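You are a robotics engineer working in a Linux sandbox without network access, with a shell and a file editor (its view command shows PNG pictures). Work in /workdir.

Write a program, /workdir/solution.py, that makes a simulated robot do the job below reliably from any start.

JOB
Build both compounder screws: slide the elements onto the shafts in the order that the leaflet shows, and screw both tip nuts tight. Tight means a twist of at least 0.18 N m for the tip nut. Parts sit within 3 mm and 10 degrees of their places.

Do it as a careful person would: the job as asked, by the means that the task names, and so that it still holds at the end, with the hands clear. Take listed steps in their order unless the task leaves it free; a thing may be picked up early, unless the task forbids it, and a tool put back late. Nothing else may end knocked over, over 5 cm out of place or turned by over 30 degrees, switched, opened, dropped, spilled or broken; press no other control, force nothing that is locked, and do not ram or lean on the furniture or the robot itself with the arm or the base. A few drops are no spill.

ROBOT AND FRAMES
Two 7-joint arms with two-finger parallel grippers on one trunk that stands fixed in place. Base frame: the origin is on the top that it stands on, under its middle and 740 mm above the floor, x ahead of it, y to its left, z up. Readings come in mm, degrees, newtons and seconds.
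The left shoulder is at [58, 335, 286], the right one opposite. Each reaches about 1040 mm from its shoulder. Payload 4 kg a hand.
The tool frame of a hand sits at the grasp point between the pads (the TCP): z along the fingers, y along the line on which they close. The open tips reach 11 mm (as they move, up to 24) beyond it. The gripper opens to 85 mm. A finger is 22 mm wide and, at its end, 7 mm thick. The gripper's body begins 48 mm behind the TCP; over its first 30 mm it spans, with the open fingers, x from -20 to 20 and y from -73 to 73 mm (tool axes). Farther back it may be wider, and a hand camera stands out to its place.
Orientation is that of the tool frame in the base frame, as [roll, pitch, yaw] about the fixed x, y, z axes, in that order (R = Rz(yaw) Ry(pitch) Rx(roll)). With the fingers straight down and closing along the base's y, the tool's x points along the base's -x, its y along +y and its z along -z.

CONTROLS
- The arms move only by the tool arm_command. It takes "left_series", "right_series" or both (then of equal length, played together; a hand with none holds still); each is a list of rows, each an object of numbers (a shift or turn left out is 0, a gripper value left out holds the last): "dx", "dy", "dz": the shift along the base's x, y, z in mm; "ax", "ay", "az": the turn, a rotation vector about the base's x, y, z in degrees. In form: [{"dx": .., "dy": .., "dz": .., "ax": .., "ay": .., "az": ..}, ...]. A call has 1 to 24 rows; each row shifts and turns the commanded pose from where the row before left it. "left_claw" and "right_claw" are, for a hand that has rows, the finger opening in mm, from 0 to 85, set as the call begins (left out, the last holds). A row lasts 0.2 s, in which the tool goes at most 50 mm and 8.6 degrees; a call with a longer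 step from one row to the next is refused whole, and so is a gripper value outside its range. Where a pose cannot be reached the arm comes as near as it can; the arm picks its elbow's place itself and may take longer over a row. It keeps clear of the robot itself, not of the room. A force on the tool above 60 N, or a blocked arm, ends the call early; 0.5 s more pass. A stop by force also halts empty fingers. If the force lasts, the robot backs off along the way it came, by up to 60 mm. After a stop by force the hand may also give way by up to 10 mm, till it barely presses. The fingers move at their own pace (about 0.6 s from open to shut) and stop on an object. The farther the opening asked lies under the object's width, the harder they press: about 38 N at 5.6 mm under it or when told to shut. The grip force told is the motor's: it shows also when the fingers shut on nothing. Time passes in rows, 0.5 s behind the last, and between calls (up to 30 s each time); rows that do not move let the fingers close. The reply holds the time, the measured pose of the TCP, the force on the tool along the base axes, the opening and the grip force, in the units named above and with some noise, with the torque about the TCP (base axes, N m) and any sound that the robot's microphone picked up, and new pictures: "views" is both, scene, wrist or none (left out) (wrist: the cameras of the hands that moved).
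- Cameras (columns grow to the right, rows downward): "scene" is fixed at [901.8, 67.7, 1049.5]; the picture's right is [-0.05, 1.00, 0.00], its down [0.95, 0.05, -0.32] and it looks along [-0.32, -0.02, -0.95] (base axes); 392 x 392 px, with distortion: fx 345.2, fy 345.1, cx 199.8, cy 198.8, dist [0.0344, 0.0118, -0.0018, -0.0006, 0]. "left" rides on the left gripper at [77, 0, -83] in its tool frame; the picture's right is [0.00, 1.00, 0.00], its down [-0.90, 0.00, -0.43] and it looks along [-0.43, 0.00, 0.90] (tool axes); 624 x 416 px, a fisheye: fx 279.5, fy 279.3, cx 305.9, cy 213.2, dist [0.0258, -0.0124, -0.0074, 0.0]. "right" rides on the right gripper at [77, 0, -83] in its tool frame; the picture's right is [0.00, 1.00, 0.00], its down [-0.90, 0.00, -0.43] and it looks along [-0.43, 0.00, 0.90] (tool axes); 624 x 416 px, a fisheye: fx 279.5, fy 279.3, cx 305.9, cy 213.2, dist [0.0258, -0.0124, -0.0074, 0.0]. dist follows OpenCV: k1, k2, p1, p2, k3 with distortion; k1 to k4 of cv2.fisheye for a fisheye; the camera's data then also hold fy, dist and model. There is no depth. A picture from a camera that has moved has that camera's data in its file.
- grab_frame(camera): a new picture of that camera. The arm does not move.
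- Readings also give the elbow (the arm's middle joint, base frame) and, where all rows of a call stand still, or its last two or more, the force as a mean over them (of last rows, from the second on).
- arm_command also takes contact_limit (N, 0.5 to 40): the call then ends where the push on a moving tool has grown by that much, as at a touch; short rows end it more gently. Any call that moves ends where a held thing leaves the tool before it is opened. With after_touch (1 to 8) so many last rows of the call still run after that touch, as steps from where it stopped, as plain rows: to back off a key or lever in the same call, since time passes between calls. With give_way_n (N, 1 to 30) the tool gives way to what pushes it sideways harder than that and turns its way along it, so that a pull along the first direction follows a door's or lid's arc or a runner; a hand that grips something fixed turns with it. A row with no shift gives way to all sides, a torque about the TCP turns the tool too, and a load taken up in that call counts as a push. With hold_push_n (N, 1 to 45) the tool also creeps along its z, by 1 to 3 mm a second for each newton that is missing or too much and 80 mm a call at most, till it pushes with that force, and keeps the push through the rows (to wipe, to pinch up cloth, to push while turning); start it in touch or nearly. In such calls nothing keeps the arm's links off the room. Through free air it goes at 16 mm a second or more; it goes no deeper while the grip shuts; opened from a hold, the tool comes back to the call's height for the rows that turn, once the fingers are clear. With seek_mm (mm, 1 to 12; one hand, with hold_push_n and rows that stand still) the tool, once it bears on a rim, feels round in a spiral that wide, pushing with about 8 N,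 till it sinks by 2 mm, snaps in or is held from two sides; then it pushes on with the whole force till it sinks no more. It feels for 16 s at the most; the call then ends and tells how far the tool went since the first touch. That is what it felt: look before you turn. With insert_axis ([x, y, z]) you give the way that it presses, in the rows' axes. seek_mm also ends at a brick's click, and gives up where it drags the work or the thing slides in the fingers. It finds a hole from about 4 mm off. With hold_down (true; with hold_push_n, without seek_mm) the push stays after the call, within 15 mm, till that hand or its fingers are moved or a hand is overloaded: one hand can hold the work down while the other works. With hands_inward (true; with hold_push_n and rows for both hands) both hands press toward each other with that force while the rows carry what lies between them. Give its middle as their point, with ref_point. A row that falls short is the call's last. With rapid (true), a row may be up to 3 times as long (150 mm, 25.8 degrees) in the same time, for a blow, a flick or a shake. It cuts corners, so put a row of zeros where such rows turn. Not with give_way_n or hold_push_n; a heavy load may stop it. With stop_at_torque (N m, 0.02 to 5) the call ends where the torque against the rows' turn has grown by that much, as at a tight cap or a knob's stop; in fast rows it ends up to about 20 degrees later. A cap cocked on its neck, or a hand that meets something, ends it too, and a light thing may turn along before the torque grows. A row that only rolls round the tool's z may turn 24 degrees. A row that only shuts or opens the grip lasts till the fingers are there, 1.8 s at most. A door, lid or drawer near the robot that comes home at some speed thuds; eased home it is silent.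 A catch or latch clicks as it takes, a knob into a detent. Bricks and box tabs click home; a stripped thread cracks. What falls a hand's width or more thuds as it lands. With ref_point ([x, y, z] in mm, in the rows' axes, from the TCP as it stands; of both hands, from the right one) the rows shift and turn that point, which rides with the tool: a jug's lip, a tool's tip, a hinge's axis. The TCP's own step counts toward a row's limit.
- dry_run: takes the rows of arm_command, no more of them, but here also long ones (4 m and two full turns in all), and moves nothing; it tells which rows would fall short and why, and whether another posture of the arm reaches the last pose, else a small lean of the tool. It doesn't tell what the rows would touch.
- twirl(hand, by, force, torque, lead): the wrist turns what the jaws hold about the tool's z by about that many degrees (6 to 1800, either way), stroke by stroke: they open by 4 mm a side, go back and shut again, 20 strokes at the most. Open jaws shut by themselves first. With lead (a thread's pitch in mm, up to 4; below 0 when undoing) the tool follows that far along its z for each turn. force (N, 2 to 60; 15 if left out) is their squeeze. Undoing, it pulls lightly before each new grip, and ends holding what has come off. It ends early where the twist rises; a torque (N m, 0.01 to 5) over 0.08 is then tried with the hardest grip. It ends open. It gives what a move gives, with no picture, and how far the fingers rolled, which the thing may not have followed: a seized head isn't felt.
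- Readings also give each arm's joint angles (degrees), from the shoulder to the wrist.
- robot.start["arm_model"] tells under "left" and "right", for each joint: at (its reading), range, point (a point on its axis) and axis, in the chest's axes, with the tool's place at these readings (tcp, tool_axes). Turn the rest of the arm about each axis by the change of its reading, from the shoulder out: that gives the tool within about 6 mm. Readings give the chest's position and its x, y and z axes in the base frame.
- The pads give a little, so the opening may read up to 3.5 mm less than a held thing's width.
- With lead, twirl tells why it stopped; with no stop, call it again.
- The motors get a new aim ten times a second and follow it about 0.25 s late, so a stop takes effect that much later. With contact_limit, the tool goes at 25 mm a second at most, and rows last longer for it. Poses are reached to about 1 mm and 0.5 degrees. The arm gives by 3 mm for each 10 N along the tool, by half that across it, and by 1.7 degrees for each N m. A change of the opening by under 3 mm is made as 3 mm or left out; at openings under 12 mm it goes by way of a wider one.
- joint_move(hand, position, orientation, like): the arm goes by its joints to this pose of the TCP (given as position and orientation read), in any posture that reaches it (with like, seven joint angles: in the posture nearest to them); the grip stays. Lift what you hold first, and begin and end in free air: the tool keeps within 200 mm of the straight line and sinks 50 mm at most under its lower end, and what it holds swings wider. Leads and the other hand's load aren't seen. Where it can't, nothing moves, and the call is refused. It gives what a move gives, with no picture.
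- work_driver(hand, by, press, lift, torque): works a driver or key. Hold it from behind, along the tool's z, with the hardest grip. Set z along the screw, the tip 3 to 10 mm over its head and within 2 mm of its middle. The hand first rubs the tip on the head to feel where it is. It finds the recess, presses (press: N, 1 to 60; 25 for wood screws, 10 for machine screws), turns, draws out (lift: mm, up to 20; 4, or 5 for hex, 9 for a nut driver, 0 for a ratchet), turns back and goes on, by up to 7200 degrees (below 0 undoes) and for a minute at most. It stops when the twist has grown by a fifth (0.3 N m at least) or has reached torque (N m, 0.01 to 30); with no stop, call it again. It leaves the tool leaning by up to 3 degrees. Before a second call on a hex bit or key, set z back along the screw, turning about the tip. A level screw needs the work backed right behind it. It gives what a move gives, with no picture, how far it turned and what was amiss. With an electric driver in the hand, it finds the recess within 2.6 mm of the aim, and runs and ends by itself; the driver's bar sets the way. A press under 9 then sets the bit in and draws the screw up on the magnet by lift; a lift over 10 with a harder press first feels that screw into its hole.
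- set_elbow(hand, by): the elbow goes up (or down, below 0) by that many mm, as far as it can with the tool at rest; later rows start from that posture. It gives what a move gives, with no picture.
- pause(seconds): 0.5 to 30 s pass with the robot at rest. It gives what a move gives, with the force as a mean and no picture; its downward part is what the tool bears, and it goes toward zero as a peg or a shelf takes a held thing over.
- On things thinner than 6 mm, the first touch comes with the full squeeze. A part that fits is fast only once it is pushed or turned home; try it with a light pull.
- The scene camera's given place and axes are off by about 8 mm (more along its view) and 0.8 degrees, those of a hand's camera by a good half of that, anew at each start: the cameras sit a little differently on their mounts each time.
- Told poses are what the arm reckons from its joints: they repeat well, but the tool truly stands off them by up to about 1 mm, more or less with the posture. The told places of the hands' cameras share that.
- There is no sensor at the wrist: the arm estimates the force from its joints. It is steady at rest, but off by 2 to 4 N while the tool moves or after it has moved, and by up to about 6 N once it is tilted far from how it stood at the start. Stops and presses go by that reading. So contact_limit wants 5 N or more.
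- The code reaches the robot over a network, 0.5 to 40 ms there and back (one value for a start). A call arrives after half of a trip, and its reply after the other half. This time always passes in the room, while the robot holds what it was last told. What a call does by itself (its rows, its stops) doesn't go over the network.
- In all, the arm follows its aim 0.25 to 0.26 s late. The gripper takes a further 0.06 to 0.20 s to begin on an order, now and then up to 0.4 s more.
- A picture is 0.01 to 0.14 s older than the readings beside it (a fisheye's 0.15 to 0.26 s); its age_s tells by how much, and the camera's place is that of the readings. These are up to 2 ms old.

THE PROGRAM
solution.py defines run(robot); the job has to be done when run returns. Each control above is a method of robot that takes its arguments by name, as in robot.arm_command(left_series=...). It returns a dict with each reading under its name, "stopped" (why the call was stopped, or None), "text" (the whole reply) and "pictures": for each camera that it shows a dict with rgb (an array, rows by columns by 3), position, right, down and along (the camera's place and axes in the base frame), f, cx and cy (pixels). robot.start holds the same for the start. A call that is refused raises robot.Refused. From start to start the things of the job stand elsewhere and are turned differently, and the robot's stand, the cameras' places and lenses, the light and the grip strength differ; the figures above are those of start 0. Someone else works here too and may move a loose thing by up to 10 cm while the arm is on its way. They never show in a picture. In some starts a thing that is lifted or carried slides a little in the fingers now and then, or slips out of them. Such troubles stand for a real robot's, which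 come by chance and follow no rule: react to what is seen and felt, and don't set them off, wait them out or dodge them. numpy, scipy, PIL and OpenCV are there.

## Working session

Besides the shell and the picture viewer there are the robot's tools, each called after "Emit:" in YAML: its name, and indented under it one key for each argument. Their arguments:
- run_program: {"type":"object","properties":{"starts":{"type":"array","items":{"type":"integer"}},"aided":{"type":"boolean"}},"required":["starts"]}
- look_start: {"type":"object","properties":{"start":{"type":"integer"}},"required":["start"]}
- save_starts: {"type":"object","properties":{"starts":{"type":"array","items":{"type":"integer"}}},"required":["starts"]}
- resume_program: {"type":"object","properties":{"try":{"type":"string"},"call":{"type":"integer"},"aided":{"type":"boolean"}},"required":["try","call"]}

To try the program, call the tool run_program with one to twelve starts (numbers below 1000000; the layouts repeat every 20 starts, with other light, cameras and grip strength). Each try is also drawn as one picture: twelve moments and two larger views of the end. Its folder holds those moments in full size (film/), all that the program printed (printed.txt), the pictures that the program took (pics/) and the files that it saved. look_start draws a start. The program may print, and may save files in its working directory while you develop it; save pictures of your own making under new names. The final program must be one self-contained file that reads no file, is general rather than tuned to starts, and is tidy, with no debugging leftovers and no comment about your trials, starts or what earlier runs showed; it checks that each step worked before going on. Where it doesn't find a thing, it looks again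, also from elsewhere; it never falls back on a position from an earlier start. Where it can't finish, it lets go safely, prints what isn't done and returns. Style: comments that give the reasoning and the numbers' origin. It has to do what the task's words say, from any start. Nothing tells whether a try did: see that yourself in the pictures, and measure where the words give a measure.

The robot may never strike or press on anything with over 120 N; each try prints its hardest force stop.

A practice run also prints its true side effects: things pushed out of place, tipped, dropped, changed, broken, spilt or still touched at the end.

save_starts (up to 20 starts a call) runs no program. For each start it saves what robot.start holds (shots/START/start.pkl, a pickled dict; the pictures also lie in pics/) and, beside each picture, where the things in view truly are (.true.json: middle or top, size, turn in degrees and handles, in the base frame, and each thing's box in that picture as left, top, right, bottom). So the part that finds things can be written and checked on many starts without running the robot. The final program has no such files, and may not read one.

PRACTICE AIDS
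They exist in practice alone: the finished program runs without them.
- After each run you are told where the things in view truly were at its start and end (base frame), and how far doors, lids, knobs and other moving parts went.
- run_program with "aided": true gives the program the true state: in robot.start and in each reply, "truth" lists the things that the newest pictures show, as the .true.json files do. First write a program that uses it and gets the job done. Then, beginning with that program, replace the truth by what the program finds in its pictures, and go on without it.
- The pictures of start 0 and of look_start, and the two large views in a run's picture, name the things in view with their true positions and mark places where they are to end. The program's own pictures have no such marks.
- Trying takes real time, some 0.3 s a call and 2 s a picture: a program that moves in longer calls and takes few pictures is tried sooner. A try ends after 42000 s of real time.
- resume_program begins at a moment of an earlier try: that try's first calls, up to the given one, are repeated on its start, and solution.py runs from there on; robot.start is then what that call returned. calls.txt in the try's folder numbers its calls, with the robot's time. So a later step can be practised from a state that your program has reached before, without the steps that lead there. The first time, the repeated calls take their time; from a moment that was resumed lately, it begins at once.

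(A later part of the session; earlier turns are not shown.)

Emit:
run_program:
  starts: [32,46,67,83,116,135]
  aided: true

```text
start 32: the program crashed; ended at 16 s after 17 calls; force stops 0; side effects: none; picture: runs/010_start32/film.png
truly, at the start (base frame, mm): screw shaft stand middle [415.0, 101.0, 88.0], turned 50.0 degrees; long conveying element middle [351.0, -172.0, 19.0], turned 89.0 degrees; long conveying element middle [532.0, 218.0, 15.0], turned 166.0 degrees; short conveying element middle [190.0, -135.0, 13.0], turned 6.0 degrees; short conveying element middle [380.0, -260.0, 9.0], turned 87.0 degrees; kneading block middle [285.0, -192.0, 17.0], turned 71.0 degrees; kneading block middle [791.0, 365.0, 17.0], turned -90.0 degrees; long conveying element middle [294.0, -65.0, 19.0], turned -35.0 degrees; long conveying element middle [704.0, 335.0, 19.0], turned -153.0 degrees; toothed mixing element middle [797.0, 255.0, 12.0], turned -113.0 degrees; toothed mixing element middle [925.0, 293.0, 8.0], turned 3.0 degrees; short conveying element middle [692.0, 191.0, 13.0], turned 124.0 degrees; short conveying element middle [274.0, -6.0, 13.0], turned 170.0 degrees; tip nut middle [758.0, 300.0, 18.0], turned -171.0 degrees; tip nut middle [279.0, -353.0, 14.0], turned 5.0 degrees; compounder screw leaflet middle [323.0, 336.0, 133.0], turned 51.0 degrees
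truly, at the end (base frame, mm): screw shaft stand middle [415.0, 101.0, 88.0], turned 50.0 degrees; long conveying element middle [351.0, -172.0, 19.0], turned 89.0 degrees; long conveying element middle [532.0, 218.0, 15.0], turned 166.0 degrees; short conveying element middle [190.0, -135.0, 13.0], turned 6.0 degrees; short conveying element middle [380.0, -260.0, 9.0], turned 87.0 degrees; kneading block middle [285.0, -192.0, 17.0], turned 71.0 degrees; kneading block middle [791.0, 365.0, 17.0], turned -90.0 degrees; long conveying element middle [294.0, -65.0, 19.0], turned -35.0 degrees; long conveying element middle [704.0, 335.0, 19.0], turned -153.0 degrees; toothed mixing element middle [797.0, 255.0, 12.0], turned -113.0 degrees; toothed mixing element middle [925.0, 293.0, 8.0], turned 3.0 degrees; short conveying element middle [692.0, 191.0, 13.0], turned 124.0 degrees; short conveying element middle [274.0, -6.0, 13.0], turned 170.0 degrees; tip nut middle [758.0, 300.0, 18.0], turned -171.0 degrees; tip nut middle [279.0, -353.0, 14.0], turned 5.0 degrees; compounder screw leaflet middle [323.0, 336.0, 133.0], turned 51.0 degrees
                                                                                                                                                                                                                                                                                                                                                                                                                                                                                                                                                                                                                                                                                                                                                                                                                                                                                                                                                                                                                                                                                                                                                                                                                                                                               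                                                                                                                                                                                                                                                                                                                                                                                                                                                                                                                                                                                                                                              
Traceback (most recent call last):
  File "solution.py", line 462, in run
    try: go(robot)
         ~~^^^^^^^
  File "solution.py", line 493, in go
    a.travel(park(a)); look(a, 'park'); sync()
    ~~~~~~~~^^^^^^^^^
  File "solution.py", line 384, in travel
    raise Setback(f"the {self.side} arm did not get there: {self.reply['stopped'] or 'out of reach'}")
<run_path>.Setback: the left arm did not get there: out of reach

start 46: the program ran to its end; ended at 437 s after 294 calls; force stops 0; side effects: none; picture: runs/010_start46/film.png
truly, at the start (base frame, mm): screw shaft stand middle [443.0, 153.0, 88.0], turned 36.0 degrees; long conveying element middle [181.0, -152.0, 19.0], turned 144.0 degrees; long conveying element middle [642.0, 136.0, 15.0], turned 178.0 degrees; short conveying element middle [305.0, -206.0, 13.0], turned 76.0 degrees; short conveying element middle [410.0, -224.0, 9.0], turned -10.0 degrees; kneading block middle [274.0, -77.0, 17.0], turned -132.0 degrees; kneading block middle [793.0, 332.0, 17.0], turned -30.0 degrees; long conveying element middle [419.0, -150.0, 19.0], turned 34.0 degrees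; long conveying element middle [708.0, 336.0, 19.0], turned 72.0 degrees; toothed mixing element middle [759.0, 191.0, 12.0], turned -43.0 degrees; toothed mixing element middle [869.0, 288.0, 12.0], turned 143.0 degrees; short conveying element middle [729.0, 246.0, 13.0], turned -120.0 degrees; short conveying element middle [227.0, -107.0, 13.0], turned 172.0 degrees; tip nut middle [726.0, 148.0, 18.0], turned -73.0 degrees; tip nut middle [123.0, -170.0, 18.0], turned 107.0 degrees; second element tray middle [733.0, 278.0, 6.0], turned 46.0 degrees
truly, at the end (base frame, mm): screw shaft stand middle [443.0, 153.0, 88.0], turned 36.0 degrees; long conveying element middle [181.0, -152.0, 19.0], turned 144.0 degrees; long conveying element middle [403.0, 123.0, 116.0], turned -144.0 degrees; short conveying element middle [483.0, 183.0, 37.0], turned -147.0 degrees; short conveying element middle [403.0, 123.0, 67.0], turned -141.0 degrees; kneading block middle [403.0, 123.0, 89.0], turned 40.0 degrees; kneading block middle [483.0, 183.0, 59.0], turned -143.0 degrees; long conveying element middle [403.0, 123.0, 43.0], turned -141.0 degrees; long conveying element middle [483.0, 183.0, 86.0], turned 37.0 degrees; toothed mixing element middle [483.0, 183.0, 109.0], turned -146.0 degrees; toothed mixing element middle [403.0, 123.0, 139.0], turned -144.0 degrees; short conveying element middle [483.0, 183.0, 126.0], turned -147.0 degrees; short conveying element middle [251.0, 58.0, 17.0], turned 59.0 degrees; tip nut middle [726.0, 148.0, 18.0], turned -73.0 degrees; tip nut middle [123.0, -170.0, 18.0], turned 107.0 degrees

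start 67: the program ran to its end; ended at 700 s after 340 calls; force stops 0; side effects: none; picture: runs/010_start67/film.png
truly, at the start (base frame, mm): screw shaft stand middle [431.0, 35.0, 88.0], turned -56.0 degrees; long conveying element middle [462.0, -263.0, 19.0], turned -76.0 degrees; long conveying element middle [508.0, 256.0, 19.0], turned -124.0 degrees; short conveying element middle [569.0, -348.0, 13.0], turned 78.0 degrees; short conveying element middle [455.0, -395.0, 13.0], turned 100.0 degrees; kneading block middle [556.0, -270.0, 17.0], turned 6.0 degrees; kneading block middle [440.0, 422.0, 17.0], turned 134.0 degrees; long conveying element middle [405.0, -182.0, 19.0], turned -55.0 degrees; long conveying element middle [457.0, 326.0, 19.0], turned 62.0 degrees; toothed mixing element middle [563.0, 353.0, 12.0], turned -32.0 degrees; toothed mixing element middle [517.0, 417.0, 12.0], turned -134.0 degrees; short conveying element middle [406.0, 217.0, 13.0], turned 126.0 degrees; short conveying element middle [594.0, -181.0, 13.0], turned 122.0 degrees; tip nut middle [601.0, 210.0, 18.0], turned -76.0 degrees; tip nut middle [502.0, -461.0, 14.0], turned -54.0 degrees; compounder screw leaflet middle [218.0, -71.0, 133.0], turned 90.0 degrees
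truly, at the end (base frame, mm): screw shaft stand middle [431.0, 35.0, 88.0], turned -56.0 degrees; long conveying element middle [459.0, -6.0, 43.0], turned 121.0 degrees; long conveying element middle [459.0, -6.0, 116.0], turned 121.0 degrees; short conveying element middle [403.0, 76.0, 67.0], turned -57.0 degrees; short conveying element middle [403.0, 76.0, 156.0], turned -56.0 degrees; kneading block middle [459.0, -6.0, 88.0], turned 124.0 degrees; kneading block middle [403.0, 76.0, 89.0], turned 128.0 degrees; long conveying element middle [403.0, 76.0, 43.0], turned 128.0 degrees; long conveying element middle [403.0, 76.0, 116.0], turned -55.0 degrees; toothed mixing element middle [459.0, -6.0, 139.0], turned 122.0 degrees; toothed mixing element middle [403.0, 76.0, 139.0], turned -56.0 degrees; short conveying element middle [459.0, -6.0, 156.0], turned -58.0 degrees; short conveying element middle [459.0, -6.0, 67.0], turned -56.0 degrees; tip nut middle [403.0, 76.0, 186.0], turned 32.0 degrees; tip nut middle [459.0, -6.0, 178.0], turned -60.0 degrees; near end flap middle [450.0, -735.0, 1.0], turned to 150.0 degrees (shut 0.0, open 170.0)
truly, parts that move: near end flap turns from 0 (shut) to 170 (open) degrees: 150 at the start, 150 to 150 on the way, 150 at the end

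start 83: the program crashed; ended at 21 s after 17 calls; force stops 0; side effects: none; picture: runs/010_start83/film.png
truly, at the start (base frame, mm): screw shaft stand middle [544.0, -59.0, 88.0], turned -24.0 degrees; long conveying element middle [289.0, -251.0, 19.0], turned -72.0 degrees; long conveying element middle [702.0, 258.0, 19.0], turned 59.0 degrees; short conveying element middle [202.0, -152.0, 13.0], turned -136.0 degrees; short conveying element middle [206.0, -18.0, 9.0], turned -75.0 degrees; kneading block middle [349.0, -122.0, 17.0], turned -48.0 degrees; kneading block middle [718.0, 392.0, 17.0], turned 45.0 degrees; long conveying element middle [324.0, -55.0, 19.0], turned -94.0 degrees; long conveying element middle [818.0, 288.0, 19.0], turned 121.0 degrees; toothed mixing element middle [779.0, 206.0, 12.0], turned -150.0 degrees; toothed mixing element middle [897.0, 320.0, 8.0], turned -76.0 degrees; short conveying element middle [566.0, 153.0, 9.0], turned 76.0 degrees; short conveying element middle [394.0, -190.0, 13.0], turned -111.0 degrees; tip nut middle [733.0, 152.0, 18.0], turned 149.0 degrees; tip nut middle [306.0, -333.0, 14.0], turned -45.0 degrees; first element tray middle [297.0, -152.0, 6.0], turned 41.0 degrees
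truly, at the end (base frame, mm): screw shaft stand middle [544.0, -59.0, 88.0], turned -24.0 degrees; long conveying element middle [289.0, -251.0, 19.0], turned -72.0 degrees; long conveying element middle [702.0, 258.0, 19.0], turned 59.0 degrees; short conveying element middle [202.0, -152.0, 13.0], turned -136.0 degrees; short conveying element middle [206.0, -18.0, 9.0], turned -75.0 degrees; kneading block middle [349.0, -122.0, 17.0], turned -48.0 degrees; kneading block middle [718.0, 392.0, 17.0], turned 45.0 degrees; long conveying element middle [324.0, -55.0, 19.0], turned -94.0 degrees; long conveying element middle [818.0, 288.0, 19.0], turned 121.0 degrees; toothed mixing element middle [779.0, 206.0, 12.0], turned -150.0 degrees; toothed mixing element middle [897.0, 320.0, 8.0], turned -76.0 degrees; short conveying element middle [566.0, 153.0, 9.0], turned 76.0 degrees; short conveying element middle [394.0, -190.0, 13.0], turned -111.0 degrees; tip nut middle [733.0, 152.0, 18.0], turned 149.0 degrees; tip nut middle [306.0, -333.0, 14.0], turned -45.0 degrees; compounder screw leaflet middle [345.0, 316.0, 133.0], turned 36.0 degrees
                                                                                                                                                                                                                                                                                                                                                                                                                                                                                                                                                                                                                                                                                                                                                                                                                                                                                                                                                                                                                                                                                                                                                                                                                                                                        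                                                                                                                                                                                                                                                                                                                                                                                                                                                                                                                                                                                                                                                    
Traceback (most recent call last):
  File "solution.py", line 462, in run
    try: go(robot)
         ~~^^^^^^^
  File "solution.py", line 493, in go
    a.travel(park(a)); look(a, 'park'); sync()
    ~~~~~~~~^^^^^^^^^
  File "solution.py", line 384, in travel
    raise Setback(f"the {self.side} arm did not get there: {self.reply['stopped'] or 'out of reach'}")
<run_path>.Setback: the right arm did not get there: out of reach

start 116: the program ran to its end; ended at 397 s after 246 calls; force stops 0; side effects: none; picture: runs/010_start116/film.png
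truly, at the start (base frame, mm): screw shaft stand middle [443.0, 125.0, 88.0], turned 53.0 degrees; long conveying element middle [279.0, -176.0, 19.0], turned -96.0 degrees; long conveying element middle [633.0, 152.0, 15.0], turned 38.0 degrees; short conveying element middle [254.0, -49.0, 13.0], turned -86.0 degrees; short conveying element middle [404.0, -238.0, 9.0], turned 160.0 degrees; kneading block middle [184.0, -154.0, 17.0], turned -39.0 degrees; kneading block middle [680.0, 397.0, 17.0], turned 60.0 degrees; long conveying element middle [371.0, -78.0, 19.0], turned 52.0 degrees; long conveying element middle [640.0, 328.0, 19.0], turned 60.0 degrees; toothed mixing element middle [800.0, 304.0, 12.0], turned 4.0 degrees; toothed mixing element middle [769.0, 440.0, 8.0], turned 117.0 degrees; short conveying element middle [711.0, 271.0, 13.0], turned -122.0 degrees; short conveying element middle [321.0, -236.0, 13.0], turned -10.0 degrees; tip nut middle [730.0, 184.0, 18.0], turned 60.0 degrees; tip nut middle [141.0, -227.0, 14.0], turned 114.0 degrees; second element tray middle [705.0, 291.0, 6.0], turned 60.0 degrees
truly, at the end (base frame, mm): screw shaft stand middle [443.0, 125.0, 88.0], turned 53.0 degrees; long conveying element middle [473.0, 165.0, 43.0], turned 54.0 degrees; long conveying element middle [413.0, 85.0, 91.0], turned 51.0 degrees; short conveying element middle [413.0, 85.0, 67.0], turned 51.0 degrees; short conveying element middle [473.0, 165.0, 67.0], turned 55.0 degrees; kneading block middle [184.0, -154.0, 17.0], turned -40.0 degrees; kneading block middle [680.0, 397.0, 17.0], turned 60.0 degrees; long conveying element middle [413.0, 85.0, 43.0], turned -126.0 degrees; long conveying element middle [473.0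, 165.0, 91.0], turned -123.0 degrees; toothed mixing element middle [413.0, 85.0, 114.0], turned 56.0 degrees; toothed mixing element middle [473.0, 165.0, 114.0], turned 53.0 degrees; short conveying element middle [473.0, 165.0, 131.0], turned 56.0 degrees; short conveying element middle [413.0, 85.0, 131.0], turned -128.0 degrees; tip nut middle [730.0, 184.0, 18.0], turned 60.0 degrees; tip nut middle [141.0, -227.0, 14.0], turned 114.0 degrees

start 135: the program crashed; ended at 18 s after 17 calls; force stops 0; side effects: none; picture: runs/010_start135/film.png
truly, at the start (base frame, mm): screw shaft stand middle [446.0, 116.0, 88.0], turned -132.0 degrees; long conveying element middle [406.0, -178.0, 19.0], turned 129.0 degrees; long conveying element middle [686.0, 235.0, 19.0], turned 117.0 degrees; short conveying element middle [220.0, -98.0, 13.0], turned -4.0 degrees; short conveying element middle [222.0, -208.0, 13.0], turned 42.0 degrees; kneading block middle [264.0, -138.0, 17.0], turned 136.0 degrees; kneading block middle [735.0, 426.0, 17.0], turned 76.0 degrees; long conveying element middle [172.0, -132.0, 19.0], turned -48.0 degrees; long conveying element middle [707.0, 330.0, 19.0], turned -33.0 degrees; toothed mixing element middle [644.0, 367.0, 12.0], turned -65.0 degrees; toothed mixing element middle [914.0, 276.0, 8.0], turned -60.0 degrees; short conveying element middle [606.0, 132.0, 9.0], turned 105.0 degrees; short conveying element middle [278.0, -16.0, 13.0], turned -14.0 degrees; tip nut middle [721.0, 158.0, 18.0], turned -134.0 degrees; tip nut middle [286.0, -341.0, 14.0], turned 18.0 degrees; compounder screw leaflet middle [257.0, 243.0, 133.0], turned 45.0 degrees
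truly, at the end (base frame, mm): screw shaft stand middle [446.0, 116.0, 88.0], turned -132.0 degrees; long conveying element middle [406.0, -178.0, 19.0], turned 129.0 degrees; long conveying element middle [686.0, 235.0, 19.0], turned 117.0 degrees; short conveying element middle [220.0, -98.0, 13.0], turned -4.0 degrees; short conveying element middle [222.0, -208.0, 13.0], turned 42.0 degrees; kneading block middle [264.0, -138.0, 17.0], turned 136.0 degrees; kneading block middle [735.0, 426.0, 17.0], turned 76.0 degrees; long conveying element middle [172.0, -132.0, 19.0], turned -48.0 degrees; long conveying element middle [707.0, 330.0, 19.0], turned -33.0 degrees; toothed mixing element middle [644.0, 367.0, 12.0], turned -65.0 degrees; toothed mixing element middle [914.0, 276.0, 8.0], turned -60.0 degrees; short conveying element middle [606.0, 132.0, 9.0], turned 105.0 degrees; short conveying element middle [278.0, -16.0, 13.0], turned -14.0 degrees; tip nut middle [721.0, 158.0, 18.0], turned -134.0 degrees; tip nut middle [286.0, -341.0, 14.0], turned 18.0 degrees; compounder screw leaflet middle [257.0, 243.0, 133.0], turned 45.0 degrees
                                                                                                                                                                                                                                                                                                                                                                                                                                                                                                                                                                                                                                                                                                                                                                                                                                                                                                                                                                                                                                                                                                                                                                                                                                                                         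                                                                                                                                                                                                                                                                                                                                                                                                                                                                                                                                                                                                                                                    
Traceback (most recent call last):
  File "solution.py", line 462, in run
    try: go(robot)
         ~~^^^^^^^
  File "solution.py", line 493, in go
    a.travel(park(a)); look(a, 'park'); sync()
    ~~~~~~~~^^^^^^^^^
  File "solution.py", line 384, in travel
    raise Setback(f"the {self.side} arm did not get there: {self.reply['stopped'] or 'out of reach'}")
<run_path>.Setback: the left arm did not get there: out of reach
```

```bash
cd /workdir; for d in $(ls -d runs/* | tail -6); do echo $d; grep -E 'NOTE|MOVED|LOST|SETBACK|NO PLAN|twist|Error' $d/printed.txt | cut -c1-260; grep PLAN $d/printed.txt | awk '{printf "%s:%s/%s ", substr($2,1,2),$3,$(NF-1)}'; echo; grep -c thread $d/printed.txt; done
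```

```text
runs/010_start116
NO PLAN kneading
NO PLAN nut
lo:0.93/10.0 lo:1.47/10.0 sh:1.07/10.0 sh:1.08/10.0 PL:kneading/PLAN lo:0.28/0.0 lo:0.42/0.0 to:0.9/10.0 to:1.17/10.0 sh:0.36/0.0 sh:1.39/10.0 PL:nut/PLAN 
10
runs/010_start135
NOTE 12.2 arm_command None {'left hand out of reach, approached as far as the arm can': 'row 1 (row 1: joint 6, 7 at its end (1 is at the shoulder); short by 14.0 mm and 8.0 degrees)'}
NOTE 14.6 arm_command None {'left hand out of reach, approached as far as the arm can': 'row 1 (row 1: joint 6, 7 at its end (1 is at the shoulder); short by 11.0 mm and 8.0 degrees)'}
NOTE 16.9 arm_command None {'left hand out of reach, approached as far as the arm can': 'row 1 (row 1: joint 6, 7 at its end (1 is at the shoulder); short by 12.0 mm and 8.0 degrees)'}

0
runs/010_start32
NOTE 10.4 arm_command None {'left hand out of reach, approached as far as the arm can': 'row 1 (row 1: joint 6, 7 at its end (1 is at the shoulder); short by 14.0 mm and 8.0 degrees)'}
NOTE 12.7 arm_command None {'left hand out of reach, approached as far as the arm can': 'row 1 (row 1: joint 6, 7 at its end (1 is at the shoulder); short by 11.0 mm and 8.0 degrees)'}
NOTE 15.1 arm_command None {'left hand out of reach, approached as far as the arm can': 'row 1 (row 1: joint 6, 7 at its end (1 is at the shoulder); short by 11.0 mm and 8.0 degrees)'}

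0
runs/010_start46
NO PLAN long
NOTE 422.9 arm_command None {'right hand out of reach, approached as far as the arm can': 'row 2 (row 2: joint 1 at its end (1 is at the shoulder); short by 13.0 mm and 7.0 degrees)'}
NOTE 425.4 arm_command None {'right hand out of reach, approached as far as the arm can': 'row 1 (row 1: joint 1 at its end (1 is at the shoulder); short by 13.0 mm and 6.0 degrees)'}
NOTE 427.7 arm_command None {'right hand out of reach, approached as far as the arm can': 'row 1 (row 1: joint 1 at its end (1 is at the shoulder); short by 8.0 mm and 4.0 degrees)'}
429 r SETBACK the right arm did not get there: out of reach [314.8, 11.5, 178.8, 92.3, 10.7] F [0.1, 2.8, 1.8] w 34.4 26.9  {'right hand out of reach, approached as far as the arm can': 'row 1'}
NOTE 430.2 arm_command None {'heard': 'thud'}
NO PLAN nut
lo:0.92/0.0 PL:long/PLAN sh:1.25/10.0 sh:1.77/10.0 kn:1.26/10.0 kn:0.58/10.0 lo:0.25/0.0 lo:0.32/0.0 to:1.47/10.0 to:2.95/40.0 sh:0.44/0.0 sh:1.5/10.0 PL:nut/PLAN 
10
runs/010_start67
NOTE 528.8 twirl None {'fingers rolled': 980.0, 'strokes': 6}
NOTE 600.5 twirl None {'fingers rolled': 900.0, 'strokes': 6}
NOTE 650.0 twirl the twist at the wrist rose to the torque asked for {'fingers rolled': 379.0, 'strokes': 5}
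650 r twirl [458.5, -6.1, 190.5, -2.4, 0.6] F [1.3, 0.8, -0.8] w 40.9 0.0 the twist at the wrist rose to the torque asked for {'fingers rolled': 379.0, 'strokes': 5}
twist [np.float64(0.29), np.float64(0.25), np.float64(0.24), np.float64(0.19), np.float64(0.13), np.float64(0.24), np.float64(0.15), np.float64(0.15)] {'name': 'tip nut', 'centre': [459.0, -6.0, 178.0], 'size': [27.0, 27.0, 27.0], 'yaw': -60.0, 'tilt': 0, 'foo
lo:0.6/0.0 lo:0.9/10.0 sh:0.51/0.0 sh:0.76/0.0 kn:0.43/0.0 kn:0.86/0.0 lo:0.46/0.0 lo:0.7/0.0 to:0.61/0.0 to:0.73/0.0 sh:1.11/0.0 sh:0.81/0.0 nu:0.84/0.0 nu:2.02/40.0 
14
runs/010_start83
NOTE 15.4 arm_command None {'right hand out of reach, approached as far as the arm can': 'row 2 (row 2: joint 6, 7 at its end (1 is at the shoulder); short by 9.0 mm and 6.0 degrees)'}
NOTE 17.8 arm_command None {'right hand out of reach, approached as far as the arm can': 'row 1 (row 1: joint 6, 7 at its end (1 is at the shoulder); short by 11.0 mm and 7.0 degrees)'}
NOTE 20.1 arm_command None {'right hand out of reach, approached as far as the arm can': 'row 1 (row 1: joint 6, 7 at its end (1 is at the shoulder); short by 11.0 mm and 7.0 degrees)'}

0
```

```bash
cd /workdir && ls -la . src dev runs && cat src/00_head.py
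```

```text
.:
total 80
drwxr-xr-x  9 agent agent  4096 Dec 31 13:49 .
drwxr-xr-x 22 root  root   4096 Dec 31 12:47 ..
drwxr-xr-x  2 agent agent  4096 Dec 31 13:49 dev
drwxr-xr-x  2 agent agent  4096 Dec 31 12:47 pics
-rw-r--r--  1 agent agent  1339 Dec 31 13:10 plot.py
drwxr-xr-x 16 agent agent  4096 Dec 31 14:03 runs
drwxr-xr-x 22 agent agent  4096 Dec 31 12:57 shots
-rw-r--r--  1 agent agent 32215 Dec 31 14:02 solution.py
drwxr-xr-x  2 agent agent  4096 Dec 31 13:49 src
drwxr-xr-x  3 agent agent  4096 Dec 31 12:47 start0
-rw-r--r--  1 agent agent   768 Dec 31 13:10 tab.py
drwxr-xr-x  2 agent agent  4096 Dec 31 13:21 v

dev:
total 52
drwxr-xr-x 2 agent agent  4096 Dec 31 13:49 .
drwxr-xr-x 9 agent agent  4096 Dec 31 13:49 ..
-rw-r--r-- 1 agent agent 11187 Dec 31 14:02 aided.py
-rw-r--r-- 1 agent agent  3883 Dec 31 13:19 base.py
-rw-r--r-- 1 agent agent  1118 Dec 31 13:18 cam.py
-rw-r--r-- 1 agent agent   883 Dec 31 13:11 e1.py
-rw-r--r-- 1 agent agent  1464 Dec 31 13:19 e2.py
-rw-r--r-- 1 agent agent  2562 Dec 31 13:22 e3.py
-rw-r--r-- 1 agent agent  2135 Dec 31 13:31 e4.py
-rw-r--r-- 1 agent agent  1254 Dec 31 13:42 e5.py
-rw-r--r-- 1 agent agent  1286 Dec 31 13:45 fitik.py

runs:
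total 64
drwxr-xr-x 16 agent agent 4096 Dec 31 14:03 .
drwxr-xr-x  9 agent agent 4096 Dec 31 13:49 ..
drwxr-xr-x  3 agent agent 4096 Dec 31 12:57 002_start0
drwxr-xr-x  4 agent agent 4096 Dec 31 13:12 003_start0
drwxr-xr-x  4 agent agent 4096 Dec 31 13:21 004_start0
drwxr-xr-x  4 agent agent 4096 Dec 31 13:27 005_start0
drwxr-xr-x  4 agent agent 4096 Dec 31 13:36 006_start0
drwxr-xr-x  3 agent agent 4096 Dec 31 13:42 007_start0
drwxr-xr-x  3 agent agent 4096 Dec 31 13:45 008_start0
drwxr-xr-x  4 agent agent 4096 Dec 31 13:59 009_start25
drwxr-xr-x  4 agent agent 4096 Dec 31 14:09 010_start116
drwxr-xr-x  4 agent agent 4096 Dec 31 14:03 010_start135
drwxr-xr-x  4 agent agent 4096 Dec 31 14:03 010_start32
drwxr-xr-x  4 agent agent 4096 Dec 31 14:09 010_start46
drwxr-xr-x  4 agent agent 4096 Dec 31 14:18 010_start67
drwxr-xr-x  4 agent agent 4096 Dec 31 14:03 010_start83

src:
total 32
drwxr-xr-x 2 agent agent  4096 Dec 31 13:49 .
drwxr-xr-x 9 agent agent  4096 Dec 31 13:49 ..
-rw-r--r-- 1 agent agent  2906 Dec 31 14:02 00_head.py
-rw-r--r-- 1 agent agent 18122 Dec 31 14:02 30_arm.py
"""Builds both compounder screws: stacks the elements on the two shafts and tightens the tip nuts.

Lengths are in mm and angles in degrees, in the base frame unless said otherwise.

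A hand pose is (x, y, z, azimuth, tilt). The jaws always close along a level line; azimuth is the
side on which the hand camera sits, and tilt leans the hand away from that side, camera on top.
"""
import itertools
from dataclasses import dataclass, field

import cv2
import numpy as np
from scipy import ndimage
from scipy.optimize import least_squares
from scipy.spatial.transform import Rotation

# Sizes of the kit, measured on it.
HEIGHT = {"long": 30.0, "short": 18.0, "kneading": 25.0, "toothed": 16.0, "nut": 27.0}
WIDTH = {"long": 35.0, "short": 35.0, "kneading": 35.0, "toothed": 35.0, "nut": 27.0}
TRAY = (270.0, 255.0, 12.0)
TRAY_FLOOR, TRAY_WALL = 4.0, 3.0
PLATE = (200.0, 90.0, 20.0)
SHAFT_OFFSET = 50.0                 # from the plate's middle, along its length
COLLAR_TOP, STUD_FOOT, STUD_TOP = 28.0, 165.0, 177.0
LEAFLET = (420.0, 193.0, 265.0)     # width, depth with its foot, height
LEAFLET_LEAN = 134.0                # the sheet's top edge lies this far behind its bottom edge

# Steps 2 to 7 of the leaflet, from the collar up; each step puts one element on each shaft.
ORDER = ("long", "short", "kneading", "long", "toothed", "short")

# The hand, from the robot's description (tool frame).
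CAMERA_PLACE = np.array([77.0, 0.0, -83.0])
FINGER_TIP = 22.5                   # beyond the TCP, at openings of 27 to 50 mm
FINGER_HALF = 11.0
PALM = -48.0

UP = np.array([0.0, 0.0, 1.0])


class Setback(Exception):
    """A step did not work; the caller may try it another way."""


def wrap(angle, period=360.0):
    return (angle + period / 2) % period - period / 2


def heading(angle):
    """Level unit vector(s) for an azimuth."""
    a = np.radians(angle)
    return np.stack([np.cos(a), np.sin(a), np.zeros_like(a)], -1)


def unit(v):
    return v / (np.linalg.norm(v, axis=-1, keepdims=True) + 1e-12)


def turn_matrix(rotvec):
    return Rotation.from_rotvec(rotvec, degrees=True).as_matrix()


def tool_axes(pose):
    """Rotation matrix (or matrices) of the tool for hand pose(s)."""
    pose = np.asarray(pose, float)
    side, tilt = heading(pose[..., 3]), np.radians(pose[..., 4:5])
    x = side * np.cos(tilt) + UP * np.sin(tilt)
    z = side * np.sin(tilt) - UP * np.cos(tilt)
    return np.stack([x, np.cross(z, x), z], -1)


def pose_with(point, place, azimuth, tilt):
    """The hand pose(s) that bring a point of the tool frame to a place."""
    azimuth, tilt = np.broadcast_arrays(azimuth, tilt)
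    pose = np.zeros(azimuth.shape + (5,))
    pose[..., 3], pose[..., 4] = azimuth, tilt
    pose[..., :3] = place - np.einsum("...ij,...j->...i", tool_axes(pose), point)
    return pose


def raised(pose, by):
    pose = np.array(pose, float)
    pose[..., 2] += by
    return pose
```

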